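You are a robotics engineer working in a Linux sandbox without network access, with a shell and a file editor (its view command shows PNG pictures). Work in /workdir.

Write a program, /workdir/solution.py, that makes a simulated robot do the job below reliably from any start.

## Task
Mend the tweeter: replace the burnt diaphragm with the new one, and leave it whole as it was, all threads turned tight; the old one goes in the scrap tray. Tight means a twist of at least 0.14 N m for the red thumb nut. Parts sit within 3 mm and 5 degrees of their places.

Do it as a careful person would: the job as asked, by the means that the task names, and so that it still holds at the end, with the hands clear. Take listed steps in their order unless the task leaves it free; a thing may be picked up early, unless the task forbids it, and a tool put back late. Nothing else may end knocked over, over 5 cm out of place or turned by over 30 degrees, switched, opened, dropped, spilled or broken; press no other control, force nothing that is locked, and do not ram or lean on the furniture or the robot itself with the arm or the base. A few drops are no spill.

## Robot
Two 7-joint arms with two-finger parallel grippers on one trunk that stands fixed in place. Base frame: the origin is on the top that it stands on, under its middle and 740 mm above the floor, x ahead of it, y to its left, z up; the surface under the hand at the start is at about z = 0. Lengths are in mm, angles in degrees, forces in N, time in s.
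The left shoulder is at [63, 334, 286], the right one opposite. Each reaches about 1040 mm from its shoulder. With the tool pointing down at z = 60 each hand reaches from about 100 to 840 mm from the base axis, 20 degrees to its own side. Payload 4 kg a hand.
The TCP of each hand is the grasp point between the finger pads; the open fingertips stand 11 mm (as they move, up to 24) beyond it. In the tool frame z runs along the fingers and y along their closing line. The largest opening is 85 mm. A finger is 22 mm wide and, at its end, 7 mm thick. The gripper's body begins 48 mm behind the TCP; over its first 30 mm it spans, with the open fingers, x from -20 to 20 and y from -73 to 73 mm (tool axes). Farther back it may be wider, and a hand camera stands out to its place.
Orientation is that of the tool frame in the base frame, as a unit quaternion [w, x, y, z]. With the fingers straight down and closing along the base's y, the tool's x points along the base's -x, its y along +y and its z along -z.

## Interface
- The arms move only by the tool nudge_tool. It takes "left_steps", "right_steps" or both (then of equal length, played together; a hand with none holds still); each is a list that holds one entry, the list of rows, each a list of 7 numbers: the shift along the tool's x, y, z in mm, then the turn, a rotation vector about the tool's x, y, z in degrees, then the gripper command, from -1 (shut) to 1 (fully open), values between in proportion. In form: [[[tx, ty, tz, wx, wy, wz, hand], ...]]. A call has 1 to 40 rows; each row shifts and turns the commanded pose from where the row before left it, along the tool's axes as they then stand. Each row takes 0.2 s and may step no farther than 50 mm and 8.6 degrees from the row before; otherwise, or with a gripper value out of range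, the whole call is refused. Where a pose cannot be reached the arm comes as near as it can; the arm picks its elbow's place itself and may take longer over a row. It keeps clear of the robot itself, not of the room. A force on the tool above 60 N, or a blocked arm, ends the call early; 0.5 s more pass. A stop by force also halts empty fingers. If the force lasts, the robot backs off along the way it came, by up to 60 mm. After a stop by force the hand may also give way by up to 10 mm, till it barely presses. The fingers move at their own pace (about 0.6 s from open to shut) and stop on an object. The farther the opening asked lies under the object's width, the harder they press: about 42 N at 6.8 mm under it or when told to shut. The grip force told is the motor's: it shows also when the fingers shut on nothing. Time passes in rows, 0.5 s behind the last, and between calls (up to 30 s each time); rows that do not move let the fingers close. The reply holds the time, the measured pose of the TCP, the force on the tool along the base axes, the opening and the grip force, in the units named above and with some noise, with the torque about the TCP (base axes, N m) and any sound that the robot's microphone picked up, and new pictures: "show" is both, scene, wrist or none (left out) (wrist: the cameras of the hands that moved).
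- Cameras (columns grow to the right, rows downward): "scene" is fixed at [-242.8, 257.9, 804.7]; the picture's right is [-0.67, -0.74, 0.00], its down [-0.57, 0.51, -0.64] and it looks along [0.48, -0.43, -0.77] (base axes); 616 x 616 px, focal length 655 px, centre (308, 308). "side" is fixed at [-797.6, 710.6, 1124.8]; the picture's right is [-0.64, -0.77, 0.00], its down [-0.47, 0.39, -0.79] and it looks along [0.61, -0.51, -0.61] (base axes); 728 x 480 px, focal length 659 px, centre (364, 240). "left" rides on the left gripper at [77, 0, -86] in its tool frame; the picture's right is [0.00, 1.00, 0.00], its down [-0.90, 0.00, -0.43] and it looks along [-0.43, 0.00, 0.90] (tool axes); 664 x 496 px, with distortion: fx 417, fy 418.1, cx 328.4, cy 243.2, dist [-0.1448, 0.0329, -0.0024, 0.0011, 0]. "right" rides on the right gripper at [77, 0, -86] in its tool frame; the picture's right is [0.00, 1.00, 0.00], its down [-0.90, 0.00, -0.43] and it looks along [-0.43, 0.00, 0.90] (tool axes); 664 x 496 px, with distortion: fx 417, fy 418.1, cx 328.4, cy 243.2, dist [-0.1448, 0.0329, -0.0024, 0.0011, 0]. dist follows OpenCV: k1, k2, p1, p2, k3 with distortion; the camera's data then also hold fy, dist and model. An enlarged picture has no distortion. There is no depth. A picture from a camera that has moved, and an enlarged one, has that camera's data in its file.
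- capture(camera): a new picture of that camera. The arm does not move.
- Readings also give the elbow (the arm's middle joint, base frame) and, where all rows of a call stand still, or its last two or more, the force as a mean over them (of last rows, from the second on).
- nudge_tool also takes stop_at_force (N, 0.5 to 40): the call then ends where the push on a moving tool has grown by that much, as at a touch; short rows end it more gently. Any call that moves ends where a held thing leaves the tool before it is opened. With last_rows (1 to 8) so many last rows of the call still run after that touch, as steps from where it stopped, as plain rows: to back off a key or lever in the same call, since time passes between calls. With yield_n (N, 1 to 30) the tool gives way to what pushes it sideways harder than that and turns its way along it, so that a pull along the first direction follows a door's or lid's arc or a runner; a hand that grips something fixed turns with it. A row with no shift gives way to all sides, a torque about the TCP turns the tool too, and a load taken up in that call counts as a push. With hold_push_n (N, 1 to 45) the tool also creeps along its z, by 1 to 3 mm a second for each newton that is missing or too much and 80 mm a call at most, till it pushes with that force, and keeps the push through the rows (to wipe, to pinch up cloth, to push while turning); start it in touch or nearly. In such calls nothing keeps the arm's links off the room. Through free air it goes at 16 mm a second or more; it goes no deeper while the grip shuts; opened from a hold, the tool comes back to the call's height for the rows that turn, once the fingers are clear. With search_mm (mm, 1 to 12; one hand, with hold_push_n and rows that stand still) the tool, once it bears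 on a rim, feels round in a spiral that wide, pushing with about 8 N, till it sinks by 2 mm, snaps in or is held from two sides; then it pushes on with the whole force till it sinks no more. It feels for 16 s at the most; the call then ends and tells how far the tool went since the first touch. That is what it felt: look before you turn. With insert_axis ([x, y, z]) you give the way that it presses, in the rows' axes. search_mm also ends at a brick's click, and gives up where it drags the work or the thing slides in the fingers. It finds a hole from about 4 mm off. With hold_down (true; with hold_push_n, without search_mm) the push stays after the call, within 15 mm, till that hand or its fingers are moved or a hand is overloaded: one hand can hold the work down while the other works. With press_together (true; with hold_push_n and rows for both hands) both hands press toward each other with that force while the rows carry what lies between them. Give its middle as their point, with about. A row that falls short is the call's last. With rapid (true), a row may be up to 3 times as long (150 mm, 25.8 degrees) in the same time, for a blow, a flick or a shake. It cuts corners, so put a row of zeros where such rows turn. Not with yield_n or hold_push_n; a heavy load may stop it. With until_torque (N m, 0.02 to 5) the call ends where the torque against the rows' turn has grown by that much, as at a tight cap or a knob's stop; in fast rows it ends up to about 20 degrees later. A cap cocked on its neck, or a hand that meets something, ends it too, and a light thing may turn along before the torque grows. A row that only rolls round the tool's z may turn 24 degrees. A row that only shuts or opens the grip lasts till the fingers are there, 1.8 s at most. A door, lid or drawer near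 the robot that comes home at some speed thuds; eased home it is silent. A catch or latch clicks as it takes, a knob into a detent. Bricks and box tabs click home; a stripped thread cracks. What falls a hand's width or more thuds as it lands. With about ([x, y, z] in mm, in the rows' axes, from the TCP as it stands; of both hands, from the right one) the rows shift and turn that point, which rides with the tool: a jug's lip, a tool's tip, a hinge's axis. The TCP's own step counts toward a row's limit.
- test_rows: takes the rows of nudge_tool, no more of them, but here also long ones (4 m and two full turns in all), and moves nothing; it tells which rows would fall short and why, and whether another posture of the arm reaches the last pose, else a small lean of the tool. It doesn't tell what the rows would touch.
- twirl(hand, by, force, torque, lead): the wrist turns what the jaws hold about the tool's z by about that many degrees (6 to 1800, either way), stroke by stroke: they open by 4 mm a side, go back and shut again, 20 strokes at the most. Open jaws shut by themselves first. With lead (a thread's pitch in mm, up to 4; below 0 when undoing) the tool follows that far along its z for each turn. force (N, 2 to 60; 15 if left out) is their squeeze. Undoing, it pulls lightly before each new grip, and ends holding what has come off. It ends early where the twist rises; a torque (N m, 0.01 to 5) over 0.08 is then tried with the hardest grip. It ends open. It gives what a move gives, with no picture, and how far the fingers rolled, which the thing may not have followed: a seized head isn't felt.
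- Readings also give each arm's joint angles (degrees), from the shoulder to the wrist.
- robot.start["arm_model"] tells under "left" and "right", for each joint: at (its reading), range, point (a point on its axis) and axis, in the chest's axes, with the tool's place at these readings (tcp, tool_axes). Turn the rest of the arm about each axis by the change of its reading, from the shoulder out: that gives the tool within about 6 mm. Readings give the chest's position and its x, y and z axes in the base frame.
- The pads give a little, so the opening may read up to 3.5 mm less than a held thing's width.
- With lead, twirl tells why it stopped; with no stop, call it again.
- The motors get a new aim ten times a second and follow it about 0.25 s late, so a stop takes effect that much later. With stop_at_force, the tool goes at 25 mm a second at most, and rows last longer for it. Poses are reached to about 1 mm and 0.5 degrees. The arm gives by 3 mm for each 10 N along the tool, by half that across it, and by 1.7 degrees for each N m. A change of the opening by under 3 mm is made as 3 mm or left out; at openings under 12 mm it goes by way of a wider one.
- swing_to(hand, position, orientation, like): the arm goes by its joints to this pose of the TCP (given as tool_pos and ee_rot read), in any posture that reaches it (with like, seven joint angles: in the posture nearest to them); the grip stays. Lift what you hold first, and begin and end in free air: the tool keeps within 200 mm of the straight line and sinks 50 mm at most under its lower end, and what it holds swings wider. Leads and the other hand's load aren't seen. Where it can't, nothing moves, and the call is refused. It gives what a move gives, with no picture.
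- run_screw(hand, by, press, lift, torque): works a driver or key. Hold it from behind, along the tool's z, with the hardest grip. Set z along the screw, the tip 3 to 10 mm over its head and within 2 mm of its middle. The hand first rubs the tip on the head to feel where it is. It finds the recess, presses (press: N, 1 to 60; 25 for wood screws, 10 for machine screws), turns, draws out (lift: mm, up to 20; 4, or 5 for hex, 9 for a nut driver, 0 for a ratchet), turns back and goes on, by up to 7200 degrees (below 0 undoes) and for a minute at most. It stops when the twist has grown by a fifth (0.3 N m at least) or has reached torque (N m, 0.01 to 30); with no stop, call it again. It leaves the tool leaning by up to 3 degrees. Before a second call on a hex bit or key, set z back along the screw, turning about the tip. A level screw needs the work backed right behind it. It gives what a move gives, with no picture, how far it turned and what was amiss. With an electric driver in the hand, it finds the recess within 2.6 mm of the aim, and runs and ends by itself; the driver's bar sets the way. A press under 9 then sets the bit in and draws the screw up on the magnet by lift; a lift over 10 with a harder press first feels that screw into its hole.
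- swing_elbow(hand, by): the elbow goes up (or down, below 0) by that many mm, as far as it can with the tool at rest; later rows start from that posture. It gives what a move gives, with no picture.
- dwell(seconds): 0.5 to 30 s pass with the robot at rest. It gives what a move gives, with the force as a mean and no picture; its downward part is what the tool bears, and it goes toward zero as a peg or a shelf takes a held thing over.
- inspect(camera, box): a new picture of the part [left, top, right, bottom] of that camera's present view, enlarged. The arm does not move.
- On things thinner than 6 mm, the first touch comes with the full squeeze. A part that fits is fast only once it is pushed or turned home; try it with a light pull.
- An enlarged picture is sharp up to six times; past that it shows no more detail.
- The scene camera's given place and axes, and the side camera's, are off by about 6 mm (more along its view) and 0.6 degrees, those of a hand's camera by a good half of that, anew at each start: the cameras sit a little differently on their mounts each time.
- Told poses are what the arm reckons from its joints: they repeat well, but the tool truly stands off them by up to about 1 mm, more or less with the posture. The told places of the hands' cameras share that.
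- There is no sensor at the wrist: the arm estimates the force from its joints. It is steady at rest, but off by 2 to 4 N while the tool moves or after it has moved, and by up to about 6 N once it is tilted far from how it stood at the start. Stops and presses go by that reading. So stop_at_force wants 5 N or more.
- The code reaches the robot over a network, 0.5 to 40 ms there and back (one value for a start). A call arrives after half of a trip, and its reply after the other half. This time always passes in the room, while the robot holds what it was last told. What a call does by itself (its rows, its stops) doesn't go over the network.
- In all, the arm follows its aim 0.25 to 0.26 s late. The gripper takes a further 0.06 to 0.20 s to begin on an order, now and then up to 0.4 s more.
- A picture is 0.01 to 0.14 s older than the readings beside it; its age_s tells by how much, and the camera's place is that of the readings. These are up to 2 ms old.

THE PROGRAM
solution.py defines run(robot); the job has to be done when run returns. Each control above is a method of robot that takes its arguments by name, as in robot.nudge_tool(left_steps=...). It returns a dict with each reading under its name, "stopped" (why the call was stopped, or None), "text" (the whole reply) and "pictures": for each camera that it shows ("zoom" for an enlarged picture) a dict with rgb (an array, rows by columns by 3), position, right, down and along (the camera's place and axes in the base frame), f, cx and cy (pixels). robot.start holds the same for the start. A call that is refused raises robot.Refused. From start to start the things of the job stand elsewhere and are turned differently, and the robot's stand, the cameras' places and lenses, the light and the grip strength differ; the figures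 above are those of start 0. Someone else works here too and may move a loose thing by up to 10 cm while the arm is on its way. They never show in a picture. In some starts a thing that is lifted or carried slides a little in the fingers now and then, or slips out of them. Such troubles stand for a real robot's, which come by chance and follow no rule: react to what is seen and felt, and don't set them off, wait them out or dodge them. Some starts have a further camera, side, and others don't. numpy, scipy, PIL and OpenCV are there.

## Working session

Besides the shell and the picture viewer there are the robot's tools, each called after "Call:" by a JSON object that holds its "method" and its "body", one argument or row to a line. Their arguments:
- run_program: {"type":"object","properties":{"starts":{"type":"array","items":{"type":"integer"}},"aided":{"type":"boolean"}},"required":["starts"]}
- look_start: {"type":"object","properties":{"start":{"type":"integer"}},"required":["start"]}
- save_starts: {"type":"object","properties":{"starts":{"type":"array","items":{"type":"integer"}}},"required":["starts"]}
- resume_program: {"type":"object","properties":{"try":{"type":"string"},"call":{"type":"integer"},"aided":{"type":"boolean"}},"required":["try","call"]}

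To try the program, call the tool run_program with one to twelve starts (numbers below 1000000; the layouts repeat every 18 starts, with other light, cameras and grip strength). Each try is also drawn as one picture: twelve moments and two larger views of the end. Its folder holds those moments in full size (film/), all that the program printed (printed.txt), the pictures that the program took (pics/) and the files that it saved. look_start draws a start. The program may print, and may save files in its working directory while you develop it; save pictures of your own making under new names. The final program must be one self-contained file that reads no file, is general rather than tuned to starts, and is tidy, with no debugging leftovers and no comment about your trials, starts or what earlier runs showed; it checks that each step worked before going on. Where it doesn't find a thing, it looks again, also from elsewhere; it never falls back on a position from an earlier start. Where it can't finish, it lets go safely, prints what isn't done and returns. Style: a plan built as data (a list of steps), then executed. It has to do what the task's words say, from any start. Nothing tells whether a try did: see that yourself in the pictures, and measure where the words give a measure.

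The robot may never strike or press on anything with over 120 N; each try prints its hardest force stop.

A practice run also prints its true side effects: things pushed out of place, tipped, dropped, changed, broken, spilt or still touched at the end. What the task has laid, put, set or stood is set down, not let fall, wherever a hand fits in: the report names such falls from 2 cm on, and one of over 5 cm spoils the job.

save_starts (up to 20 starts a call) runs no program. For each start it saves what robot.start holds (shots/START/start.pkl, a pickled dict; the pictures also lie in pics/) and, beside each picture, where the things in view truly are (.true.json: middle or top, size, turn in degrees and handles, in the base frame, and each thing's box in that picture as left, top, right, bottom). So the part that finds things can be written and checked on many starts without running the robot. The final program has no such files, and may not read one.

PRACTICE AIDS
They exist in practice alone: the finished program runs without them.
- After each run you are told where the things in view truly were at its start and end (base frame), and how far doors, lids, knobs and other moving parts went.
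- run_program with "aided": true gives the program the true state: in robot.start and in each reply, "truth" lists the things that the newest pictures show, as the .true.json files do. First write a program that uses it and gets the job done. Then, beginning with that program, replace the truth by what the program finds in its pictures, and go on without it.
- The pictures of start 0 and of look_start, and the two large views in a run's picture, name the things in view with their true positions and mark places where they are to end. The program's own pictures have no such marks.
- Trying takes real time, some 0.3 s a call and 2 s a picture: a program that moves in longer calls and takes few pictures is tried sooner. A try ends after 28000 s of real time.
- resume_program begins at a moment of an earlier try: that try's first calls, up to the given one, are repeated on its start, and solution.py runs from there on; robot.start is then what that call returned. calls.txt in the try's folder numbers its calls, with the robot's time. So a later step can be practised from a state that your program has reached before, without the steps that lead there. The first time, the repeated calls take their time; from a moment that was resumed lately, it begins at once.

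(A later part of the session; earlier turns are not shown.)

View /workdir/runs/021_start226/film.png

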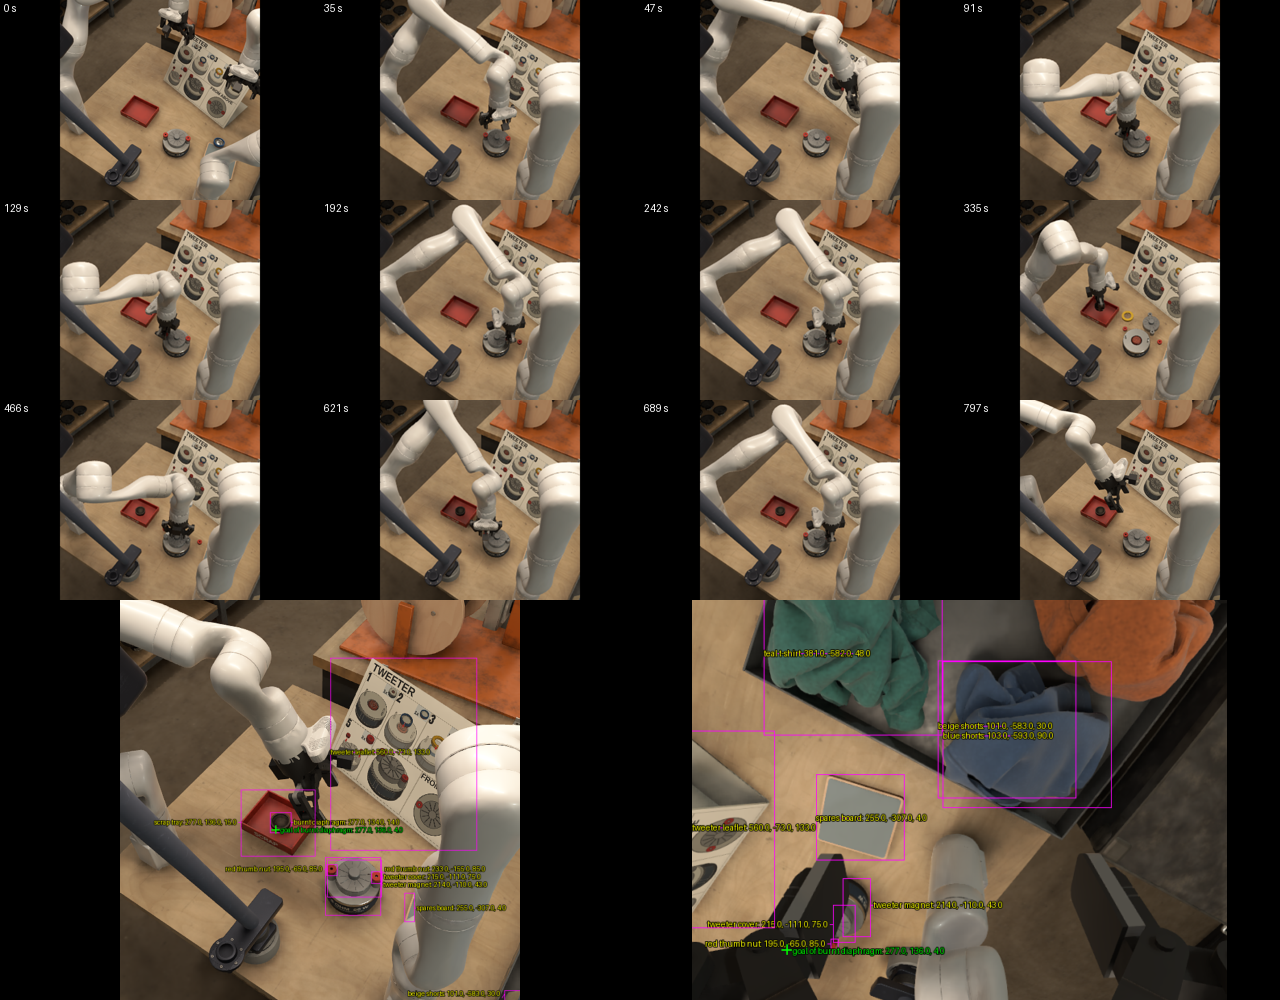

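```bash
cd /workdir; sed -n 620,1130p solution.py
```

```text
def rolled(tool, angle):
    return tool @ pose(axes=turn(UP * angle))


def fingertip(opening):
    """How far the fingertips stand beyond the TCP."""
    return math.sqrt(57.5 ** 2 - (opening / 2 - 5.5) ** 2) - 33


def hand_points(opening):
    """Points on the outside of the hand, in the tool's frame."""
    half, tip = opening / 2, fingertip(opening)
    finger = [(half, tip), (half + 7, tip), (half + 14, tip - 14), (half + 24, tip - 36), (half + 31, tip - 47),
              (min(half + 38, 73), -48)]
    points = [(x, side * y, z) for y, z in finger for x in (-11, 0, 11) for side in (-1, 1)]
    points += [(x, y, -48) for x in (-20, 20) for y in (-30, 0, 30)]
    points += [(x, y, z) for x in (55, 78, 100) for y in (-22, 0, 22) for z in (-70, -115)]
    points += [(85, y, z) for y in (-45, 0, 45) for z in (-150, -200)]
    points += [radius * heading(angle) + UP * z for angle in range(0, 360, 45)
               for radius, z in ((40, -80), (46, -130), (48, -190), (48, -250), (55, -310))]
    return np.array(points, float)


class Arm:
    """One arm with its hand and camera. Rows count from the commanded pose, so that is kept as aim."""

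    def __init__(self, robot, side):
        self.robot, self.side = robot, side
        self.sign = 1 if side == "right" else -1
        joints = np.array(robot.start["arm_model"][side]["point"][:2]) + robot.start["chest position"]
        self.shoulder = np.array([*joints[0, :2], joints[1, 2]])
        self.held = self.grip = None
        self.note(robot.start)
        self.aim, self.opening = self.pose, min(self.gap, WIDEST)
        self.lens = robot.start["pictures"].get(side) or robot.capture(camera=side)["pictures"][side]
        camera = View(self.lens)
        self.mount = inverse(self.pose) @ pose(camera.eye, camera.axes)
        self.fix, self.gains, self.calibrated = np.zeros(6), None, False

    def note(self, reply):
        w, x, y, z = reply[f"{self.side}_ee_rot"]
        self.pose = pose(reply[f"{self.side}_tool_pos"], Rotation.from_quat([x, y, z, w]).as_matrix())
        self.gap = reply[f"{self.side}_finger_gap"]
        if self.held:
            self.held.pose = self.pose @ self.grip
        return reply

    def call(self, control, **arguments):
        try:
            return getattr(self.robot, control)(**arguments)
        except self.robot.Refused as refusal:
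            raise Trouble(f"{control} was refused: {refusal}") from None

    def rows(self, goals, step=30.0, swing_step=None):
        rows, here = [], self.aim
        for goal in goals:
            way = goal[:3, 3] - here[:3, 3]
            swing = Rotation.from_matrix(here[:3, :3].T @ goal[:3, :3]).as_rotvec(degrees=True)
            spin = swing_step or (23.9 if np.linalg.norm(way) + np.linalg.norm(swing[:2]) < 1e-5 else 8.0)
            count = math.ceil(max(np.linalg.norm(way) / step, np.linalg.norm(swing) / spin, 1))
            for k in range(count):
                shift = (here[:3, :3] @ turn(swing * k / count)).T @ way / count
                rows.append(np.round([*shift, *swing / count, 2 * self.opening / WIDEST - 1], 4).tolist())
            here = goal
        return rows

    def move(self, *goals, step=30.0, touch=None):
        """Go through the poses. With touch, stop at that force, and tell whether it came."""
        rows = self.rows(goals, step)
        options = {"stop_at_force": touch} if touch else {}
        for first in range(0, len(rows), 40):
            start = self.aim
            reply = self.note(self.call("nudge_tool", **{f"{self.side}_steps": [rows[first:first + 40]]}, **options))
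            for row in rows[first:first + 40]:
                self.aim = self.aim @ pose(row[:3], turn(row[3:6]))
            stopped = reply["stopped"] or ""
            touched = "row's line" in stopped
            short = "out of reach" in reply["text"]
            if touched:
                way = unit(self.aim[:3, 3] - start[:3, 3])
                self.aim = pose(start[:3, 3] + way * (way @ (self.pose[:3, 3] - start[:3, 3])), self.aim[:3, :3])
            elif stopped or short:
                self.aim = self.pose
            if self.held and self.gap < self.held.width - 4:
                part, self.held = self.held, None
                part.lost = True
                raise Trouble(f"the {part.name} slipped out of the fingers")
            if touched:
                return True
            if stopped or short:
                raise Trouble(f"the {self.side} arm did not get there: {stopped or 'out of reach'}")
        return False

    def reaches(self, *goals):
        """Whether the arm can go through the poses without meeting a limit or the robot itself."""
        goals = goals[::-1][::math.ceil(len(goals) / 38)][::-1]
        rows = self.rows(goals, step=1000, swing_step=180)
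        return "fall short" not in self.call("test_rows", **{f"{self.side}_steps": [rows]})["text"]

    def steer(self, goal, **options):
        """Move by as much as the measured pose lies off the goal, which takes out the joints' friction."""
        return self.move(pose(self.aim[:3, 3] + goal[:3, 3] - self.pose[:3, 3], goal[:3, :3]), **options)

    def rise(self, by, **options):
        return self.move(shifted(self.aim, UP * by), **options)

    def roll(self, angle, rise=0.0):
        """Turn about the tool's z, clockwise as seen from above, and rise half way."""
        middle = rolled(self.aim, angle / 2)
        lifted = [shifted(middle, UP * rise)] if rise else []
        self.move(middle, *lifted, shifted(rolled(middle, angle / 2), UP * rise))

    def free_roll(self, tool, direction):
        """How far the tool can roll that way from this pose without the arm meeting a limit or the robot."""
        return next((angle for angle in (160, 135, 110, 85, 60, 35)
                     if self.reaches(tool, rolled(tool, direction * angle))), 0)

    def set_jaws(self, opening):
        self.opening = float(np.clip(opening, 0, WIDEST))
        self.move(self.aim)

    def swing_to(self, tool):
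        """Go by the joints, into the posture with the elbow up."""
        out = apply(tool, -UP * WRIST) - self.shoulder
        span = np.linalg.norm(out)
        elbow = 180 - math.degrees(math.acos((UPPER_ARM ** 2 + FOREARM ** 2 - span ** 2) / (2 * UPPER_ARM * FOREARM)))
        shoulder = math.degrees(math.acos(out[2] / span)
                                - math.acos((UPPER_ARM ** 2 + span ** 2 - FOREARM ** 2) / (2 * UPPER_ARM * span)))
        like = [self.sign * bearing(out), shoulder, 0, elbow, 0, 180 - shoulder - elbow, self.sign * self.twist(tool)]
        x, y, z, w = Rotation.from_matrix(tool[:3, :3]).as_quat()
        reply = self.note(self.call("swing_to", hand=self.side, position=tool[:3, 3].tolist(),
                                    orientation=[float(q) for q in (w, x, y, z)], like=[float(q) for q in like]))
        self.aim = self.pose if reply["stopped"] else tool

    def twirl(self, **arguments):
        reply = self.note(self.call("twirl", hand=self.side, **arguments))
        self.aim, self.opening = self.pose, self.gap
        return reply

    def feel_in(self):
        """Press the held part lightly on the rim that it bears on, and feel round till it sinks."""
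        steps = {f"{self.side}_steps": [self.rows([self.aim])]}
        self.note(self.call("nudge_tool", **steps, hold_push_n=8, search_mm=3))
        self.aim = self.pose

    def outward(self, point):
        """The azimuth from the shoulder to that point; with the camera there, the wrist is in mid range."""
        return bearing(point - self.shoulder)

    def twist(self, tool):
        return wrap(azimuth_of(tool) - self.outward(tool[:3, 3]))

    def strain(self, tool):
        """By how much the pose lies outside the arm's easy reach."""
        out = apply(tool, -UP * WRIST) - self.shoulder
        span = np.linalg.norm(out)
        return max(0.0, 262 - span, span - 708, 200 - np.linalg.norm(out[:2]))

    def path(self, goal, bow):
        """Poses on the way to the goal, which bows forward by that much; the wrist keeps off its limits."""
        start = self.aim
        way = goal[:3, 3] - start[:3, 3]
        twists = self.twist(start), self.twist(goal)
        slants = tilt_vector(-start[:3, 2]), tilt_vector(-goal[:3, 2])
        swing = abs(twists[1] - twists[0]) + np.linalg.norm(slants[1] - slants[0])
        poses = []
        for done in np.linspace(0, 1, 1 + math.ceil(max((np.linalg.norm(way) + 3 * bow) / 22, swing / 6.5, 1))):
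            point = start[:3, 3] + done * way + heading(0) * bow * math.sin(math.pi * done)
            azimuth = self.outward(point) + twists[0] + done * (twists[1] - twists[0])
            poses.append(pose(point, turn(slants[0] + done * (slants[1] - slants[0])) @ tool_axes(azimuth)))
        return poses

    def held_lean(self):
        """The lean of the tool at which the held part stands upright."""
        return math.degrees(math.atan2(self.grip[0, 2], -self.grip[2, 2]))

    def level_axes(self, azimuth):
        """The tool's axes at which the held part stands upright."""
        return turn(-tilt_vector(tool_axes(azimuth) @ self.grip[:3, 2])) @ tool_axes(azimuth)

    def carrying(self, point, axes):
        """The tool's pose with these axes that has the held part's middle over the point, its lowest edge as high."""
        carried, shape = pose(axes=axes) @ self.grip, self.held.shape
        middle, lowest = apply(carried, UP * shape.height / 2), apply(carried, shape.rims)[:, 2].min()
        return pose(point - (*middle[:2], lowest), axes)

    def body(self):
        """Points on the hand and on what it holds, in the tool's frame."""
        points = hand_points(self.gap)
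        return np.vstack([points, apply(self.grip, self.held.shape.rims[::12])]) if self.held else points

    def camera(self, tool):
        """The camera's view at that pose of the tool, for projecting."""
        right, down, along, position = (tool @ self.mount)[:3].T
        return View({**self.lens, "position": position, "right": right, "down": down, "along": along}, self.fix)

    def look(self):
        picture = self.call("capture", camera=self.side)["pictures"][self.side]
        if self.gains is None:
            self.gains = white_balance(picture)
        return View(picture, self.fix, self.gains)

    def zoom(self, point, radius):
        camera = self.camera(self.pose)
        half = np.minimum(max(radius * camera.scale(point), 42) * np.array([4 / 3, 1]), camera.size / 2 - 2)
        middle = np.clip(camera.project(point), half, camera.size - half)
        corners = [int(k) for k in (*(middle - half), *(middle + half))]
        picture = self.call("inspect", camera=self.side, box=corners)["pictures"]["zoom"]
        return View(picture, self.fix, np.ones(3) if self.gains is None else self.gains)


# ---------------------------------------------------------------- the bench

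TALLEST = 270.0


def distance_in(mask):
    """How far each cell lies inside the mask."""
    return cv2.distanceTransform(mask.astype(np.uint8), cv2.DIST_L2, 5).clip(0, 1000) * CELL


def grown(heights, by):
    return cv2.dilate(heights, band(0, by).astype(np.uint8))


class Bench:
    """What is known of the table top and of the things on it. Ground not seen as bare counts as tall."""

    def __init__(self, shoulders):
        self.parts = make_parts()
        self.tweeter = self.tray = None
        self.tweeter_lost = False
        self.bare = np.zeros(CELLS.shape[:2], bool)
        self.low = np.zeros(CELLS.shape[:2], bool)
        self.robot = np.zeros(CELLS.shape[:2], np.float32)
        for middle, radius, height in [((0, 0), 80, 125), ((0, 0), 40, 900)] + [(s, 65, 900) for s in shoulders]:
            self.robot[within(middle, radius)] = height

    def add(self, view, point, reach):
        """Note the ground that the view shows round the point."""
        near = within(point, reach)
        self.bare |= near & (from_above(view, "table", 0) > 0.5)
        self.low |= near & (from_above(view, "slate", 8) > 0.5)

    def seat_of(self, part):
        return self.tweeter @ upright(part.seat[0], 0, part.seat[1])

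    def put_tweeter(self, place):
        """Note where the tweeter stands, and with it all that sits on it."""
        old, self.tweeter, self.tweeter_lost = self.tweeter, levelled(place, 0), False
        for part in self.parts.values():
            if part.seated:
                part.pose = self.seat_of(part) if old is None else self.tweeter @ inverse(old) @ part.pose

    def assembly(self):
        seated = [part for part in self.parts.values() if part.seated]
        return Shape("any", *MAGNET.columns, *(c for part in seated for c in part.shape.columns_at(*part.seat)))

    def solids(self, but=()):
        """The (shape, pose) pairs of the magnet and of the parts whose place is known."""
        parts = [(p.shape, p.pose) for p in self.parts.values() if p.pose is not None and not p.lost and p not in but]
        return parts + ([] if self.tweeter is None else [(MAGNET, self.tweeter)])

    def tray_edge(self):
        """How far each cell lies outside the tray."""
        local = (CELLS - self.tray[:2, 3]) @ self.tray[:2, :2]
        return (abs(local) - TRAY_SIZE[:2] / 2).max(-1)

    def ground(self):
        """The cells that bear nothing tall: the broad stretches of table seen so far, with the things known on them."""
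        for shape, place in self.solids():
            self.low |= within(place[:2, 3], shape.radius + (35 if shape is MAGNET else 15))
        if self.tray is not None:
            self.low |= self.tray_edge() < 15
        seen = (self.bare | self.low).astype(np.uint8)
        for operation, radius in ((cv2.MORPH_CLOSE, 4.5), (cv2.MORPH_OPEN, 13)):
            seen = cv2.morphologyEx(seen, operation, band(0, radius).astype(np.uint8))
        _, labels, sizes, _ = cv2.connectedComponentsWithStats(seen)
        return (labels > 0) & (sizes[labels, cv2.CC_STAT_AREA] > (220 / CELL) ** 2)

    def heights(self, but=()):
        return np.maximum(np.clip(3 * (distance_in(~self.ground()) - 6), 0, TALLEST), self.known_heights(but))

    def known_heights(self, but=()):
        heights = np.zeros(CELLS.shape[:2], np.float32)
        if self.tray is not None:
            edge = self.tray_edge()
            heights[edge < 0] = np.where(edge[edge < 0] > -6, TRAY_SIZE[2], 4)
        for shape, place in self.solids(but):
            slope = math.sin(math.radians(tilt(place)))
            for x, z0, z1, _, outer in shape.layers:
                ends = apply(place, [(x, 0, z0), (x, 0, z1)])
                spot = within(ends.mean(0), outer + slope * (z1 - z0) / 2)
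                heights[spot] = np.maximum(heights[spot], ends[:, 2].max() + slope * outer)
        if self.tweeter_lost:
            heights = np.maximum(heights, 95 * within(self.tweeter[:2, 3], MAGNET.radius + 100))
        return heights

    def crowding(self, but=()):
        """A function that tells how badly some points run into, or come close to, what stands on the table."""
        tight = np.maximum(self.heights(but), self.robot)
        loose = [grown(tight, by) for by in (5, 14)]

        def crowding(points):
            cells, total = cell_of(points), 0.0
            for heights, weight in zip([tight] + loose, (8.0, 2.0, 0.6)):
                depths = np.clip(heights[cells] + 0.5 - points[:, 2], 0, 30)
                total += weight * (depths.max() + 0.05 * depths.sum())
            return total
        return crowding

    def free_spots(self, room, but=()):
        """Bare spots with that much room round them, the handiest first."""
        clear = cv2.morphologyEx(self.bare.astype(np.uint8), cv2.MORPH_CLOSE, np.ones((3, 3))) > 0
        space = distance_in(clear & (self.heights(but) + grown(self.robot, 90) == 0))
        margin = np.minimum(distance_in(self.ground()), 110)
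        distance = np.linalg.norm(CELLS - self.tweeter[:2, 3], axis=-1)
        cost = distance - 0.8 * margin + 6 * np.maximum(room + 12 - space, 0)
        fits = (space >= room)[::3, ::3]
        return CELLS[::3, ::3][fits][np.argsort(cost[::3, ::3][fits])]


# ---------------------------------------------------------------- moving, looking, picking and placing

HOVER = 45.0
AHEAD = np.array([350.0, 0.0, 0.0])
WORK_AREA = 430.0  # searches keep this near the tweeter, away from the furniture round the table
FAR_VIEW, NEAR_VIEW = (440,), (185, 260, 340, 420)  # the camera's distances, the best first
LEAST_LEAN, MOST_LEAN = -32.0, 66.0
THREAD = 6.0 * 360  # the turn that takes a nut from its seat to the end of its stud; the pitch is 1 mm


class Worker:
    """The robot's basic skills. One arm works at a time while the other is parked."""

    def __init__(self, robot):
        self.robot = robot
        self.arms = [Arm(robot, "left"), Arm(robot, "right")]
        self.arm = self.main = None
        self.bench = Bench([arm.shoulder for arm in self.arms])
        self.parts = self.bench.parts
        self.swapped = False

    def arm_for(self, point):
        return min(self.arms, key=lambda arm: abs(np.linalg.norm((point - arm.shoulder)[:2]) - 430))

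    def other(self, arm):
        return self.arms[arm is self.arms[0]]

    def arm_to_take(self, point):
        """The main arm, unless the point is too far for it or too close by the other arm."""
        own, others = (np.linalg.norm((point - arm.shoulder)[:2]) for arm in (self.main, self.other(self.main)))
        suits = own < others or (own < 790 and others > 170)
        return self.main if suits != self.swapped else self.other(self.main)

    def use(self, arm, point):
        """Park the other arm, turned farther aside if the work lies close by it."""
        if arm is not self.arm:
            idle = self.other(arm)
            aside = 60 if np.linalg.norm((point - idle.shoulder)[:2]) < 380 else 25
            for each, azimuth, z in ((idle, -idle.sign * aside, 450), (arm, arm.sign * 25, 380)):
                each.opening = WIDEST
                goal = pose((*(each.shoulder + 300 * heading(azimuth))[:2], z), tool_axes(azimuth))
                if each is self.arm:
                    inward = each.sign * 25
                    self.travel(pose((*(each.shoulder + 330 * heading(inward))[:2], 345), tool_axes(inward)))
                each.rise(max(0.0, 345 - each.aim[2, 3]))
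                each.swing_to(goal)
            self.arm = arm
            if self.main and not arm.calibrated:
                whole = all(part.seated for part in self.parts.values() if part.shape is NUT)
                self.calibrate_on(self.bench.tweeter, NUT_PAIR if whole else self.bench.assembly())

    def calibrate_on(self, place, shape):
        """Look at the tweeter from several sides, which tells its place and the camera's true mounting."""
        arm, sightings = self.arm, []
        for twists in (None, (0,), (100, 80, 60), (-100, -80, -60)):
            top = apply(place, UP * shape.height)
            try:
                if twists:
                    self.face(top, NEAR_VIEW, twists)
                else:
                    self.overview(top)
            except OutOfReach:
                continue
            view = arm.zoom(top, 76)
            shifts = layered(grid(11, 1), unit(view.eye - top), np.arange(-12, 13, 4))
            place = sweep(shape, place, [view], shifts, range(-8, 9, 2) if not sightings else (-1, 0, 1))
            place, match = refine(shape, place, [view], (5, 5, 8, 0.5, 0.5, 3))
            sightings.append((view, place))
            arm.fix, place, miss = calibrate(sightings)
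            if match < 0.5 or miss > 6:
                arm.fix = np.zeros(6)
                return False
            if not self.main:
                self.bench.put_tweeter(place)
            self.bench.add(arm.look(), top, 450)
        arm.calibrated = len(sightings) > 2
        return arm.calibrated

    def ranked(self, options, opening, hover=0.0, but=()):
        """The tool poses of the (pose, cost) options, the handiest first, by reach and by room for the hand."""
        arm, crowding, points = self.arm, self.bench.crowding(but), hand_points(opening)
        costs = []
        for tool, own in options:
            twist, strain = abs(arm.twist(tool)), max(arm.strain(tool), arm.strain(shifted(tool, UP * hover)))
            costs.append(own + 4 * strain + 0.06 * twist + 2 * max(0.0, twist - 125) + crowding(apply(tool, points)))
        return [options[k][0] for k in np.argsort(costs) if costs[k] < min(costs) + 100]

    def route(self, goal, *beyond):
        """Poses that lead to the goal, just high enough to clear what stands on the way; None if there are none."""
        arm = self.arm
        points, heights = arm.body(), self.bench.heights()
        fingers = points[:, 2] > -50
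        floor = np.maximum(grown(heights, 15) + 10, HOVER - 3)
        for bow in (0, 50, 110):
            path, lifts = arm.path(goal, bow), []
            for tool in path:
                world = apply(tool, points)
                needed = np.where(fingers, floor[cell_of(world)], heights[cell_of(world)]) - world[:, 2]
                lifts.append(max(0.0, min(needed.max(), TALLEST + 50 - tool[2, 3])))
            lifts = [max(lifts[max(k - 1, 0):k + 2]) for k in range(len(lifts))]
            poses = [shifted(tool, UP * lift) for tool, lift in zip(path, lifts)]
            poses = poses[0 if lifts[0] else 1:] + ([goal] if lifts[-1] else [])
            if arm.reaches(*poses, *beyond):
                return poses
        return None

    def choose(self, options, opening, hover=0.0, but=()):
        """The handiest option that the arm can get to, and the route to where it hovers over it."""
        tools = self.ranked(options, opening, hover, but)
        for rank in (0, 1, 2, 3, 5, 7, 10, 14, 20, 28, 40):
            route = rank < len(tools) and self.route(shifted(tools[rank], UP * hover), tools[rank])
            if route:
                return tools[rank], route
        raise OutOfReach(f"the {self.arm.side} arm finds no way there")

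    def approach(self, options, opening, hover=0.0, but=()):
        tool, route = self.choose(options, opening, hover, but)
        self.arm.move(*route)
        return tool

    def travel(self, goal):
        self.approach([(goal, 0)], self.arm.opening)

    def face(self, point, distances, twists=range(-120, 121, 20), lean=0.0, first=None):
        """Aim the hand's camera at the point, from another side than the first view."""
        arm, options = self.arm, []
        outward = arm.outward(point)
        for distance, twist, slant in itertools.product(distances, twists, (0, 12, -12, 24, -24)):
            axes = tool_axes(outward + twist, lean, turn(heading(outward - 90) * slant) @ UP)
            tool = pose(point - axes @ apply(arm.mount, distance * unit(np.array([0, -0.08, 1]))), axes)
            parallax = 90 if first is None else between(first.eye - point, (tool @ arm.mount)[:3, 3] - point)
            options.append((tool, 0.3 * distance + 0.4 * abs(slant) + 2 * max(0.0, 32 - parallax)))
        if not arm.held:
            arm.opening = WIDEST
        self.approach(options, arm.opening)

    def overview(self, point):
        self.face(np.array([*point[:2], 0.0]), FAR_VIEW, lean=25)
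        return self.arm.look()

    def two_views(self, point, radius):
        """Close pictures of the point from two sides, from higher up if something tall stands by it."""
        distances = NEAR_VIEW[2:] if self.bench.heights()[within(point, 50)].max() > 120 else NEAR_VIEW
        self.face(point, distances)
        first = self.arm.zoom(point, radius)
        self.face(point, distances, first=first)
        return [first, self.arm.zoom(point, radius)]

    def fixed_views(self):
        cameras = [name for name in ("scene", "side") if name in self.robot.start["pictures"]]
        pictures = [self.robot.capture(camera=name)["pictures"][name] for name in cameras]
        return [View(picture, gains=white_balance(picture)) for picture in pictures]

    def search(self, spot, hint):
        """Yield the poses that spot sees: from over the hint, then where the fixed cameras point, then all round."""
        bench, tried = self.bench, []
        centre = AHEAD if bench.tweeter is None else bench.tweeter[:3, 3]
        middle = centre if hint is None else hint

        def at_hand(point):
            near = np.linalg.norm((point - centre)[:2]) < WORK_AREA
            return near and point[0] > 60 and not bench.robot[cell_of(point)]

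        def likeliest(views):
            sightings = [sighting for view in views for sighting in spot(view) if at_hand(sighting[1][:3, 3])]
            sightings.sort(key=lambda sighting: 0.002 * min(apart(sighting[1], pose(middle)), 200) - sighting[0])
            return [place for _, place in sightings[:4]]

        def lookouts():
            if hint is not None:
                yield hint
            yield from (place[:3, 3] for place in likeliest(self.fixed_views()))
            yield from (middle + reach * heading(angle + reach) for reach in (130, 300) for angle in range(0, 360, 72))

        for point in filter(at_hand, lookouts()):
            try:
                view = self.overview(point)
            except OutOfReach:
                continue
            for place in likeliest([view]):
                if sum(apart(place, other) < 15 for other in tried) < 2:
                    tried.append(place)
                    bench.add(view, place[:3, 3], 240)
                    yield place

    def find_tweeter_again(self):
        bench, shape, old = self.bench, self.bench.assembly(), self.bench.tweeter
```

```bash
cd /workdir; sed -n 1130,1687p solution.py
```

```text
        bench, shape, old = self.bench, self.bench.assembly(), self.bench.tweeter
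        self.use(self.main, old[:3, 3])
        for place in self.search(spot_magnet, old[:3, 3]):
            bench.put_tweeter(upright(*place[:2, 3], 0, yaw_of(old)))
            views = self.two_views(apply(place, UP * PLATE), 85)
            place = sweep(shape, bench.tweeter, views, grid(14, 0.8))
            place = sweep(shape, place, views, grid(1.6, 0.8), np.arange(-180, 180, 1.5))
            place, match = refine(shape, place, views, (3, 3, 0.5, 0, 0, 3))
            bench.put_tweeter(place if match > 0.42 else old)
            if match > 0.42:
                return
            bench.tweeter_lost = True
        bench.tweeter_lost = False
        raise Missing("the tweeter is nowhere to be seen")

    def find_tray(self, hint=None):
        for place in self.search(spot_tray, hint):
            self.bench.tray = place
            return
        raise Missing("the scrap tray is nowhere to be seen")

    def spotter(self, part):
        """A function that spots the part in a view, and no like part that is known to lie elsewhere."""
        twins = [other.pose for other in self.parts.values() if other is not part and other.shape is part.shape
                 and not other.lost]

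        def spot(view):
            ground = self.bench.ground()
            sightings = spot_part(view, part.shape, 0, ground) + [
                sighting for sighting in spot_part(view, part.shape, PLATE + 10, ground)
                if apart(sighting[1], self.bench.tweeter) < MAGNET.radius + 10]
            sights = [(twin[:3, 3], view.project(apply(twin, UP * 8))) for twin in twins]
            return [(score, place) for score, place in sightings
                    if all(np.linalg.norm(view.project(apply(place, UP * 8)) - pixel) > 12 * view.scale(at)
                           for at, pixel in sights)]
        return spot

    def examine(self, part, near):
        """Work out from two sides how the part lies near that point, if it does."""
        bench, seat = self.bench, self.bench.seat_of(part)
        point = np.array([*near[:2], min(bench.known_heights([part])[cell_of(near)], 80) + 8])
        views = self.two_views(point, part.shape.radius + 38)
        place, match = fit_lying(part.shape, point, seat, views, bench.solids(but=[part]))
        if match < 0.85 * part.match:
            return False
        highest, steepest = (8, 15) if part.shape is NUT else (2, 4)
        part.seated = apart(place, seat) < 3.5 and -2 < place[2, 3] - seat[2, 3] < highest and tilt(place) < steepest
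        part.pose, part.lost = place, False
        if part.seated or tilt(place) < 4:
            part.pose = levelled(place, 0 if part.heights.min() < 2 else place[2, 3])
        return True

    def find(self, part):
        """Look for the part, first where it was last known to be."""
        bench, hint = self.bench, None if part.pose is None else part.middle
        if bench.tweeter_lost:
            self.find_tweeter_again()
        spotted = (place[:3, 3] for place in self.search(self.spotter(part), hint))
        for point in itertools.chain(() if hint is None else (hint,), spotted):
            with contextlib.suppress(OutOfReach):
                self.use(self.arm_to_take(point), point)
                if self.examine(part, point):
                    return
        raise Missing(f"the {part.name} is nowhere to be seen")

    def measure(self, part, reach=9.0):
        """Fit the part where it is believed to lie, from where the hand is. Returns None if it isn't there."""
        view = self.arm.zoom(part.middle, part.shape.radius + reach + 6)
        others = self.bench.solids(but=[part])
        if shown_share(part.shape, part.pose, [view], others)[1] < 0.35:
            return part.pose
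        yaws = (0,) if part.shape.round else range(-6, 7, 2)
        place = sweep(part.shape, part.pose, [view], grid(reach, 0.6), yaws, others)
        place, match = refine(part.shape, place, [view], (3, 3, 0.1, 0.1, 0.1, 3), others=others)
        return place if match >= part.match else None

    def grasps(self, part):
        """The (tool pose, cost) options for taking the part as it lies."""
        axis, slant = part.pose[:3, 2], tilt(part.pose)
        outward, yaw = self.arm.outward(part.middle), yaw_of(part.pose)
        azimuths, leans, up = outward + np.arange(-135, 136, 15), (0, 8, -8, 16, -16, 24, -24, 32), UP
        low = apply(part.pose, UP * part.grip_height)
        if slant > 60 and part.shape is COVER:
            raise Trouble("the cover lies with its knob out of reach")
        if slant < 45 or part.shape is COVER:
            up = axis
            if not part.shape.round:
                azimuths = (yaw + 90, yaw - 90)
            elif part.seated:
                azimuths = (outward,) if part.shape is NUT else (yaw, yaw + 180)
        else:
            low = np.array([*part.middle[:2], max(part.heights.min() + 2.5, part.middle[2] - 12)])
            if slant < 160:
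                azimuths = (bearing(axis), bearing(axis) + 180)
            leans = (LEAST_LEAN, -24, -16, -8, 0, 8, 16)
        options = []
        for azimuth in azimuths:
            for lean in (0,) if part.seated else leans:
                axes = tool_axes(azimuth, lean, up)
                pad = low + up * 11 * (math.cos(math.radians(lean)) + abs(math.sin(math.radians(lean))))
                tool = pose(pad - axes[:, 2] * (fingertip(part.width) - 11), axes)
                held_lean = math.degrees(math.atan2(axis @ axes[:, 0], -axis @ axes[:, 2]))
                beyond = max(0.0, held_lean - MOST_LEAN, LEAST_LEAN - held_lean)
                failures = sum(np.linalg.norm(axes - failed) < 0.3 for failed in part.balked)
                options.append((tool, 1.5 * (abs(lean) if up is axis else beyond) + 45 * failures))
        return options

    def reach_for(self, part):
        """Bring the open fingers round the part, after a last look at it."""
        bench, opening = self.bench, part.width + (12 if part.shape is NUT else 16)
        for _ in range(5):
            if bench.tweeter_lost:
                self.find_tweeter_again()
            if part.lost:
                self.find(part)
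            self.use(self.main if part.seated else self.arm_to_take(part.middle), part.middle)
            arm = self.arm
            arm.opening = opening
            tool = self.approach(self.grasps(part), opening, HOVER, but=[part])
            place = self.measure(part)
            if place is not None and (part.seated or apart(place, part.pose) < 7):
                break
            self.doubt(part)
        else:
            raise Trouble(f"the {part.name} can't be made out")
        if part.seated:
            spin = 0 if part.shape.round else wrap(yaw_of(place) - yaw_of(bench.tweeter), 180)
            bench.put_tweeter(shifted(bench.tweeter @ upright(0, 0, 0, spin), place[:3, 3] - part.pose[:3, 3]))
        part.pose = place
        options = [option for option, _ in self.grasps(part)]
        tool = min(options, key=lambda option: np.linalg.norm((option - tool)[:3, :3]))
        if arm.move(shifted(tool, UP * 7), step=5, touch=8) or arm.steer(tool, step=3.5, touch=8):
            if arm.pose[2, 3] > tool[2, 3] + 2.5:
                part.balked += () if part.seated else (tool[:3, :3],)
                self.doubt(part)
                raise Trouble(f"the fingers met something on their way to the {part.name}")
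        return tool

    def doubt(self, part):
        """Note that the part has to be looked for, or at first the tweeter that it should sit on."""
        part.doubted = part.seated and not part.doubted
        self.bench.tweeter_lost |= part.doubted
        part.seated, part.lost = part.doubted, not part.doubted

    def close_on(self, part, squeeze=7.0):
        self.arm.set_jaws(part.width - squeeze)
        if not part.width - 3.5 < self.arm.gap < part.width + 2.5:
            self.doubt(part)
            raise Trouble(f"the jaws did not close on the {part.name}")

    def hold(self, part):
        """Note that the part now goes with the hand; the jaws have centred and squared it."""
        arm = self.arm
        grip = inverse(arm.pose) @ part.pose
        middle = apply(grip, UP * part.shape.height / 2) * (1, 0, 1)
        axis = unit(grip[:3, 2] * (1, 0, 1))
        axes = turn(np.degrees(np.cross(grip[:3, 2], axis))) @ grip[:3, :3]
        arm.held, arm.grip = part, pose(middle - axis * part.shape.height / 2, axes)
        part.seated, part.balked = False, ()

    def pulls_free(self):
        """Pull lightly on the gripped nut, and tell whether it follows."""
        arm = self.arm
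        start, height = arm.aim, arm.pose[2, 3]
        arm.move(pose((*start[:2, 3], height + 4), start[:3, :3]))
        free = arm.pose[2, 3] > height + 1.5
        if not free:
            arm.move(start)
        return free

    def stroke_ends(self, tool):
        """The least and the most twist of the wrist at that pose over a nut."""
        ends = -self.arm.free_roll(tool, 1), self.arm.free_roll(tool, -1)
        if ends[1] - ends[0] < 60:
            raise Trouble("the wrist has no room to turn the nut")
        return ends

    def regrip(self, nut, twist):
        self.arm.set_jaws(nut.width + 8)
        self.arm.roll(self.arm.twist(self.arm.aim) - twist)
        self.close_on(nut)

    def wind_off(self, nut, tool):
        """Undo the nut stroke by stroke, and end with it between the fingers."""
        arm = self.arm
        arm.move(tool)
        least, most = self.stroke_ends(tool)
        self.close_on(nut, squeeze=nut.width)
        turned = 360 * (nut.pose[2, 3] - NUT_SEAT)
        while turned < 2 * THREAD:
            angle = most - arm.twist(arm.aim)
            if turned < THREAD:
                angle = min(angle, THREAD + 90 - turned)
            rise = np.clip(THREAD - turned, 0, angle) / 360
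            arm.roll(-angle, rise)
            turned += angle
            nut.pose = shifted(nut.pose, UP * rise)
            height = arm.pose[2, 3]
            if turned > THREAD - 250 and self.pulls_free():
                nut.pose = shifted(nut.pose, UP * (arm.pose[2, 3] - height))
                return
            self.regrip(nut, least)
        raise Trouble(f"the {nut.name} doesn't come off")

    def pick(self, part):
        tool = self.reach_for(part)
        if part.seated and part.shape is NUT:
            self.wind_off(part, tool)
        else:
            self.close_on(part)
        rise = part.engagement + 6 if part.seated else 10
        self.hold(part)
        self.arm.rise(rise, step=8)

    def check_grip(self):
        """See how the part now lies between the fingers."""
        arm, part = self.arm, self.arm.held
        place, match = fit_held(part.shape, part.pose, arm.zoom(part.middle, part.shape.radius + 10), arm.pose[:3, :3])
        if match < 0.85 * part.match:
            raise Trouble(f"the {part.name} can't be made out between the fingers")
        arm.grip, part.pose = inverse(arm.pose) @ place, place

    def lower(self, tool, beyond=4.0):
        """Sink straight down to that pose and on till something bears. Returns how far above the pose that was."""
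        arm = self.arm
        if not arm.move(shifted(arm.aim, UP * (tool[2, 3] - beyond - arm.pose[2, 3])), step=2, touch=5):
            return -math.inf
        return arm.pose[2, 3] - tool[2, 3]

    def let_go(self):
        arm, part = self.arm, self.arm.held
        arm.held = None
        arm.set_jaws(part.width + 12)
        arm.rise(HOVER, step=15)
        return part

    def set_down(self, options, support):
        """Lower the held part by the handiest of the options, and let go once it rests."""
        arm, part = self.arm, self.arm.held
        tool = self.approach(options, part.width + 12, HOVER - 2, but=[part])
        touched = arm.move(shifted(tool, UP * 8), step=5, touch=6)
        early = arm.pose[2, 3] - tool[2, 3] if touched else self.lower(tool, beyond=9)
        if not -8 < early < 12 + min(tilt(part.pose), 6):
            self.bench.bare[within(part.middle, part.shape.radius)] = False
            arm.rise(HOVER)
            raise Trouble(f"the {part.name} found no rest there")
        self.let_go()
        self.swapped = False
        place = None
        if tilt(part.pose) < 20 and abs(early) < 3:
            part.pose = levelled(part.pose, support)
            place = self.measure(part, reach=14)
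        part.pose, part.lost = part.pose if place is None else place, place is None

    def set_aside(self):
        """Put the held part on a bare spot, upright or as near to that as the wrist allows."""
        arm, part = self.arm, self.arm.held
        wanted = arm.held_lean()
        lean = next((float(np.clip(angle, LEAST_LEAN, MOST_LEAN)) for angle, slack in (
            (wanted, 28), (wanted - math.copysign(90, wanted), 6), (wrap(wanted + 180), 30))
            if LEAST_LEAN - slack <= angle <= MOST_LEAN + slack), 0.0)
        leaning = abs(lean) > 20 or abs(wanted) > 45
        room = part.shape.radius + (34 if leaning else 20 if part.shape is NUT else 14)
        spots = [spot for spot in self.bench.free_spots(room, but=[part])
                 if all(290 < np.linalg.norm(spot - each.shoulder[:2]) < 640 for each in (arm, self.main))
                 and np.linalg.norm(spot - self.bench.tweeter[:2, 3]) > MAGNET.radius + room + 18 * leaning]
        if not spots:
            self.bench.add(self.overview(self.bench.tweeter[:3, 3]), self.bench.tweeter[:3, 3], 450)
            raise Trouble(f"no room to put the {part.name} down")
        points = [np.array([*spot, 0]) for spot in (spots[:300:10] if leaning else spots[:40:4])]
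        twists = range(-40, 41, 20) if leaning else range(-120, 121, 20)
        self.set_down([(arm.carrying(point, tool_axes(arm.outward(point) + twist, lean)), 0.3 * rank)
                       for rank, point in enumerate(points) for twist in twists], 0)

    def recover(self, trouble):
        """After trouble: put down what is held, open the fingers and draw back."""
        arm = self.arm
        if arm is None:
            return
        self.swapped ^= isinstance(trouble, OutOfReach) and not arm.held
        for _ in range(4):
            try:
                if arm.held:
                    arm.rise(max(0.0, min(arm.held.engagement, 100 - arm.held.pose[2, 3])), step=8)
                    self.set_aside()
                else:
                    arm.set_jaws(max(arm.opening, arm.gap + 10))
                    arm.rise(max(0.0, min(HOVER, 160 - arm.aim[2, 3])), step=15)
                return
            except Trouble as further:
                print(f"  {further}")


# ---------------------------------------------------------------- the steps of the repair

TIGHT = 0.28  # N m, twice the least that counts as tight


class Repair(Worker):
    """The steps. Each may be run again after trouble, and goes on from how things then stand."""

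    def find_tweeter(self):
        sightings = [sighting for view in self.fixed_views() for sighting in spot_tweeter(view)]
        hint = max(sightings, key=lambda sighting: sighting[0])[1][:3, 3] if sightings else None
        self.use(self.arm_for(AHEAD if hint is None else hint), AHEAD if hint is None else hint)
        for place in self.search(spot_tweeter, hint):
            self.use(self.arm_for(place[:3, 3]), place[:3, 3])
            if self.calibrate_on(place, NUT_PAIR):
                self.main = self.arm
                return
        raise Missing("the tweeter is nowhere to be seen")

    def bring_near(self, name):
        """Find the part, and hand it on by way of the table if only the other arm can take it."""
        part = self.parts[name]
        if part.lost:
            self.find(part)
        if self.arm_to_take(part.middle) is not self.main:
            self.pick(part)
            self.set_aside()

    def take_off(self, name):
        """End with the part on the table, out of the way of the work on the tweeter."""
        part = self.parts[name]
        for _ in range(4):
            if part.lost:
                self.find(part)
            if apart(part.pose, self.bench.tweeter) > MAGNET.radius and part.heights.max() < 50:
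                return
            self.pick(part)
            self.set_aside()
        raise Trouble(f"the {name} is still on the tweeter")

    def in_tray(self, part):
        return self.bench.tray_edge()[cell_of(part.middle)] < -20 and part.middle[2] < TRAY_SIZE[2] + 5

    def scrap(self, name):
        part, bench = self.parts[name], self.bench
        if part.lost:
            self.find(part)
            self.find_tray(bench.tray[:3, 3])
        if self.in_tray(part):
            return
        self.pick(part)
        arm = self.arm
        for _ in range(3):
            outward, level = arm.outward(bench.tray[:3, 3]), wrap(arm.held_lean(), 180)
            options = [(arm.carrying(apply(bench.tray, (x, y, 4)), tool_axes(outward + twist, lean)),
                        min(abs(lean - level), 40) + 0.3 * math.hypot(x, y))
                       for x in (-24, -12, 0, 12, 24) for y in (-12, 0, 12) for twist in range(-90, 91, 15)
                       for lean in range(-24, 17, 8)]
            tool = self.approach(options, part.width + 12, HOVER - 2, but=[part])
            sightings = spot_tray(arm.look())
            if not sightings:
                self.set_aside()
                self.find_tray(bench.tray[:3, 3])
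                raise Trouble("the scrap tray had been moved")
            seen = sightings[0][1]
            if apart(bench.tray, seen) <= 9 and abs(wrap(yaw_of(seen) - yaw_of(bench.tray), 180)) <= 12:
                break
            bench.tray = seen
        self.set_down([(tool, 0)], 4)
        if part.lost:
            self.find(part)
        if not self.in_tray(part):
            raise Trouble(f"the {name} is not in the tray")

    def pick_upright(self, part):
        """End with the part held level in the main hand, by way of the table if it lies awkwardly."""
        for _ in range(6):
            self.pick(part)
            if self.arm is self.main and abs(self.arm.held_lean()) < 5:
                return
            self.set_aside()
        raise Trouble(f"the {part.name} won't stand upright")

    def line_up(self, part, azimuth, z):
        """Look past the held part at what it goes onto. Returns the tool's pose for the part's underside at z there."""
        arm, bench = self.arm, self.bench

        def goal():
            held = pose(axes=arm.level_axes(azimuth)) @ arm.grip
            askew = 0 if part.shape.round else yaw_of(bench.tweeter) - yaw_of(held)
            return arm.carrying(np.array([*bench.seat_of(part)[:2, 3], z]), arm.level_axes(azimuth + wrap(askew, 180)))

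        back, rise = {NUT: (4, 30), COVER: (22, 44)}.get(part.shape, (48, 48))
        self.travel(shifted(goal(), UP * rise - back * heading(azimuth)))
        self.check_grip()
        if between(arm.grip[:3, 2], -UP) > 10:
            raise Trouble(f"the {part.name} has turned between the fingers")
        view = arm.zoom(apply(bench.seat_of(part), UP * 5), {NUT: 22, COVER: 66}.get(part.shape, 42))
        others, spin = [(part.shape, part.pose)], 0 if part.shape.round else 3
        place = sweep(part.mate, bench.tweeter, [view], grid(10, 0.5), np.arange(-2 * spin, 2 * spin + 1), others)
        place, match = refine(part.mate, place, [view], (3, 3, 0.1, 0, 0, spin), others=others)
        if match < 0.45:
            bench.tweeter_lost = True
            raise Trouble(f"the seat of the {part.name} is not where it was")
        bench.put_tweeter(place)
        return goal()

    def land(self, tool, engagement):
        """Come down on that pose in short steps, each aimed anew. Returns how far above it the part bears."""
        self.arm.move(pose((*tool[:2, 3], self.arm.aim[2, 3]), tool[:3, :3]))
        for above in (12, 7.5, 4.5, 2):
            if self.arm.steer(shifted(tool, UP * (engagement + above)), step=4, touch=6):
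                return self.arm.pose[2, 3] - tool[2, 3]
        return self.lower(tool)

    def put_on(self, name, beneath=None):
        """Seat the part. A second attempt first sees that what lies beneath has not been knocked out of its seat."""
        part = self.parts[name]
        if beneath and part.attempted:
            self.take_off(name)
            self.put_on(beneath)
        part.attempted = True
        if not part.seated:
            self.pick_upright(part)
            arm, seat = self.arm, self.bench.seat_of(part)
            options = []
            for side in (0, 180):
                tool = arm.carrying(seat[:3, 3], tool_axes(yaw_of(seat) + side + (0 if part.shape.round else 90)))
                reversed_ = not part.shape.round and (tool @ arm.grip)[:3, 0] @ seat[:3, 0] < 0
                options.append((tool, 15 * reversed_))
            azimuth = azimuth_of(self.choose(options, part.width + 12, 60, but=[part])[0])
            for miss in ((0, 0), (1, 0), (-1, 0), (0, 1), (0, -1)):
                tool = self.line_up(part, azimuth, part.seat[1])
                early = self.land(tool @ pose((*miss, 0)), part.engagement)
                if early > 2 and part.shape is RING:  # it has little play, and no coil that rubbing would harm
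                    arm.feel_in()
                    early = arm.pose[2, 3] - tool[2, 3]
                if abs(early) < 2.8:
                    break
                arm.move(shifted(arm.aim, UP * (tool[2, 3] + part.engagement + 8 - arm.aim[2, 3])), step=8)
            else:
                raise Trouble(f"the {name} doesn't go into its seat")
            self.let_go()
        self.check_seated(part)

    def check_seated(self, part):
        seat, others = self.bench.seat_of(part), self.bench.solids(but=[part])
        views = self.two_views(apply(seat, UP * part.shape.height), part.shape.radius + 8)
        play = 6 if part.shape is NUT else 2.4  # tightening a nut may drag the whole tweeter along
        place = sweep(part.shape, seat, views, layered(grid(play + 0.6, 0.6), UP, np.arange(-1, 7)), others=others)
        place, match = refine(part.shape, place, views, (3, 3, 3, 5, 5, 0 if part.shape.round else 3), others=others)
        sunk = apart(place, seat) < play and abs(place[2, 3] - seat[2, 3]) < 1.8 and tilt(place) < 3.5
        if sunk and match > 0.85 * part.match:
            part.pose, part.seated, part.lost = levelled(place, seat[2, 3]), True, False
            return
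        part.pose, part.seated, part.lost = place, False, True
        raise Trouble(f"the {part.name} is not down in its seat")

    def start_thread(self, nut):
        """Set the nut on its stud and turn it till the thread holds."""
        self.pick_upright(nut)
        arm = self.arm
        top = np.array([*self.bench.seat_of(nut)[:2, 3], NUT_SEAT + THREAD / 360])
        tool = arm.carrying(top, tool_axes(arm.outward(top)))
        self.travel(shifted(tool, UP * 30))
        least, most = self.stroke_ends(tool)
        for miss in ((0, 0), (0.9, 0), (-0.9, 0), (0, 0.9), (0, -0.9)):
            tool = self.line_up(nut, arm.outward(top) + most, top[2])
            early = self.land(tool @ pose((*miss, 0)), 2)
            if abs(early) < 3.5:
                stud = upright(*nut.pose[:2, 3])
                start = pose((*arm.aim[:2, 3], tool[2, 3] - 1), arm.aim[:3, :3])
                arm.move(*(stud @ upright(0, 0, -angle / 360, -angle) @ inverse(stud) @ start
                           for angle in np.linspace(0, most - least, math.ceil((most - least) / 7.9) + 1)))
                if not self.pulls_free():
                    self.let_go()
                    nut.pose = shifted(self.bench.seat_of(nut), UP * (THREAD - (most - least)) / 360)
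                    nut.seated = True
                    return
            arm.rise(14, step=8)
        raise Trouble(f"the {nut.name} doesn't catch on its thread")

    def screw_on(self, name):
        nut = self.parts[name]
        if not nut.seated:
            self.start_thread(nut)
        tool, arm = self.reach_for(nut), self.arm
        if not nut.seated:
            raise Trouble(f"the {name} has come off its stud")
        least, most = self.stroke_ends(tool)
        while nut.pose[2, 3] > NUT_SEAT + 0.25:
            angle = min(most - least, 360 * (nut.pose[2, 3] - NUT_SEAT - 0.2))
            self.regrip(nut, max(least + angle, min(most, angle + 60)))
            arm.roll(angle, -angle / 360)
            nut.pose = shifted(nut.pose, -UP * angle / 360)
        stops = 0
        for _ in range(5):
            reply = arm.twirl(by=400, force=20, torque=TIGHT, lead=1)
            stops = stops + 1 if "torque asked for" in reply["text"] else 0
            if stops == 2:
                break
            arm.move(shifted(arm.aim, UP * max(0.0, tool[2, 3] - THREAD / 360 - arm.aim[2, 3])))
        else:
            raise Trouble(f"the {name} doesn't come tight")
        arm.opening = nut.width + 12
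        arm.rise(HOVER, step=15)
        self.check_seated(nut)

    def check_scrap(self, name):
        part = self.parts[name]
        self.find_tray(self.bench.tray[:3, 3])
        sightings = spot_part(self.arm.look(), part.shape, 4, self.bench.ground())
        if not any(self.bench.tray_edge()[cell_of(place[:3, 3])] < -20 for _, place in sightings):
            part.lost = True
            self.scrap(name)

    def draw_back(self):
        self.overview(self.bench.tweeter[:3, 3])


Step = namedtuple("Step", "title action arguments")

PLAN = [
    Step("find the tweeter", Repair.find_tweeter, ()),
    Step("find the scrap tray", Repair.find_tray, ()),
    Step("have the new diaphragm within reach", Repair.bring_near, ("new diaphragm",)),
    Step("take off the first nut", Repair.take_off, ("first nut",)),
    Step("take off the second nut", Repair.take_off, ("second nut",)),
    Step("take off the cover", Repair.take_off, ("cover",)),
    Step("take off the clamp ring", Repair.take_off, ("clamp ring",)),
    Step("put the burnt diaphragm in the scrap tray", Repair.scrap, ("burnt diaphragm",)),
    Step("seat the new diaphragm", Repair.put_on, ("new diaphragm",)),
    Step("put the clamp ring back", Repair.put_on, ("clamp ring", "new diaphragm")),
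    Step("put the cover back", Repair.put_on, ("cover", "clamp ring")),
    Step("screw the first nut tight", Repair.screw_on, ("first nut",)),
    Step("screw the second nut tight", Repair.screw_on, ("second nut",)),
    Step("see that the burnt diaphragm is still in the tray", Repair.check_scrap, ("burnt diaphragm",)),
    Step("draw the hand back", Repair.draw_back, ()),
]
ATTEMPTS = 6


def carry_out(repair, step):
    attempts = ATTEMPTS
    while attempts > 0:
        try:
            if repair.arm and repair.arm.held:
                raise Trouble(f"the {repair.arm.held.name} is still in the hand")
            step.action(repair, *step.arguments)
            return True
        except Trouble as trouble:
            print(f"  {trouble}")
            repair.recover(trouble)
            attempts -= trouble.weight
    return False


def run(robot):
    repair = Repair(robot)
    for number, step in enumerate(PLAN):
        print(f"{number + 1}. {step.title}")
        if not carry_out(repair, step):
            print("Not done: " + "; ".join(left.title for left in PLAN[number:]) + ".")
            return
    print("The tweeter is mended.")
```

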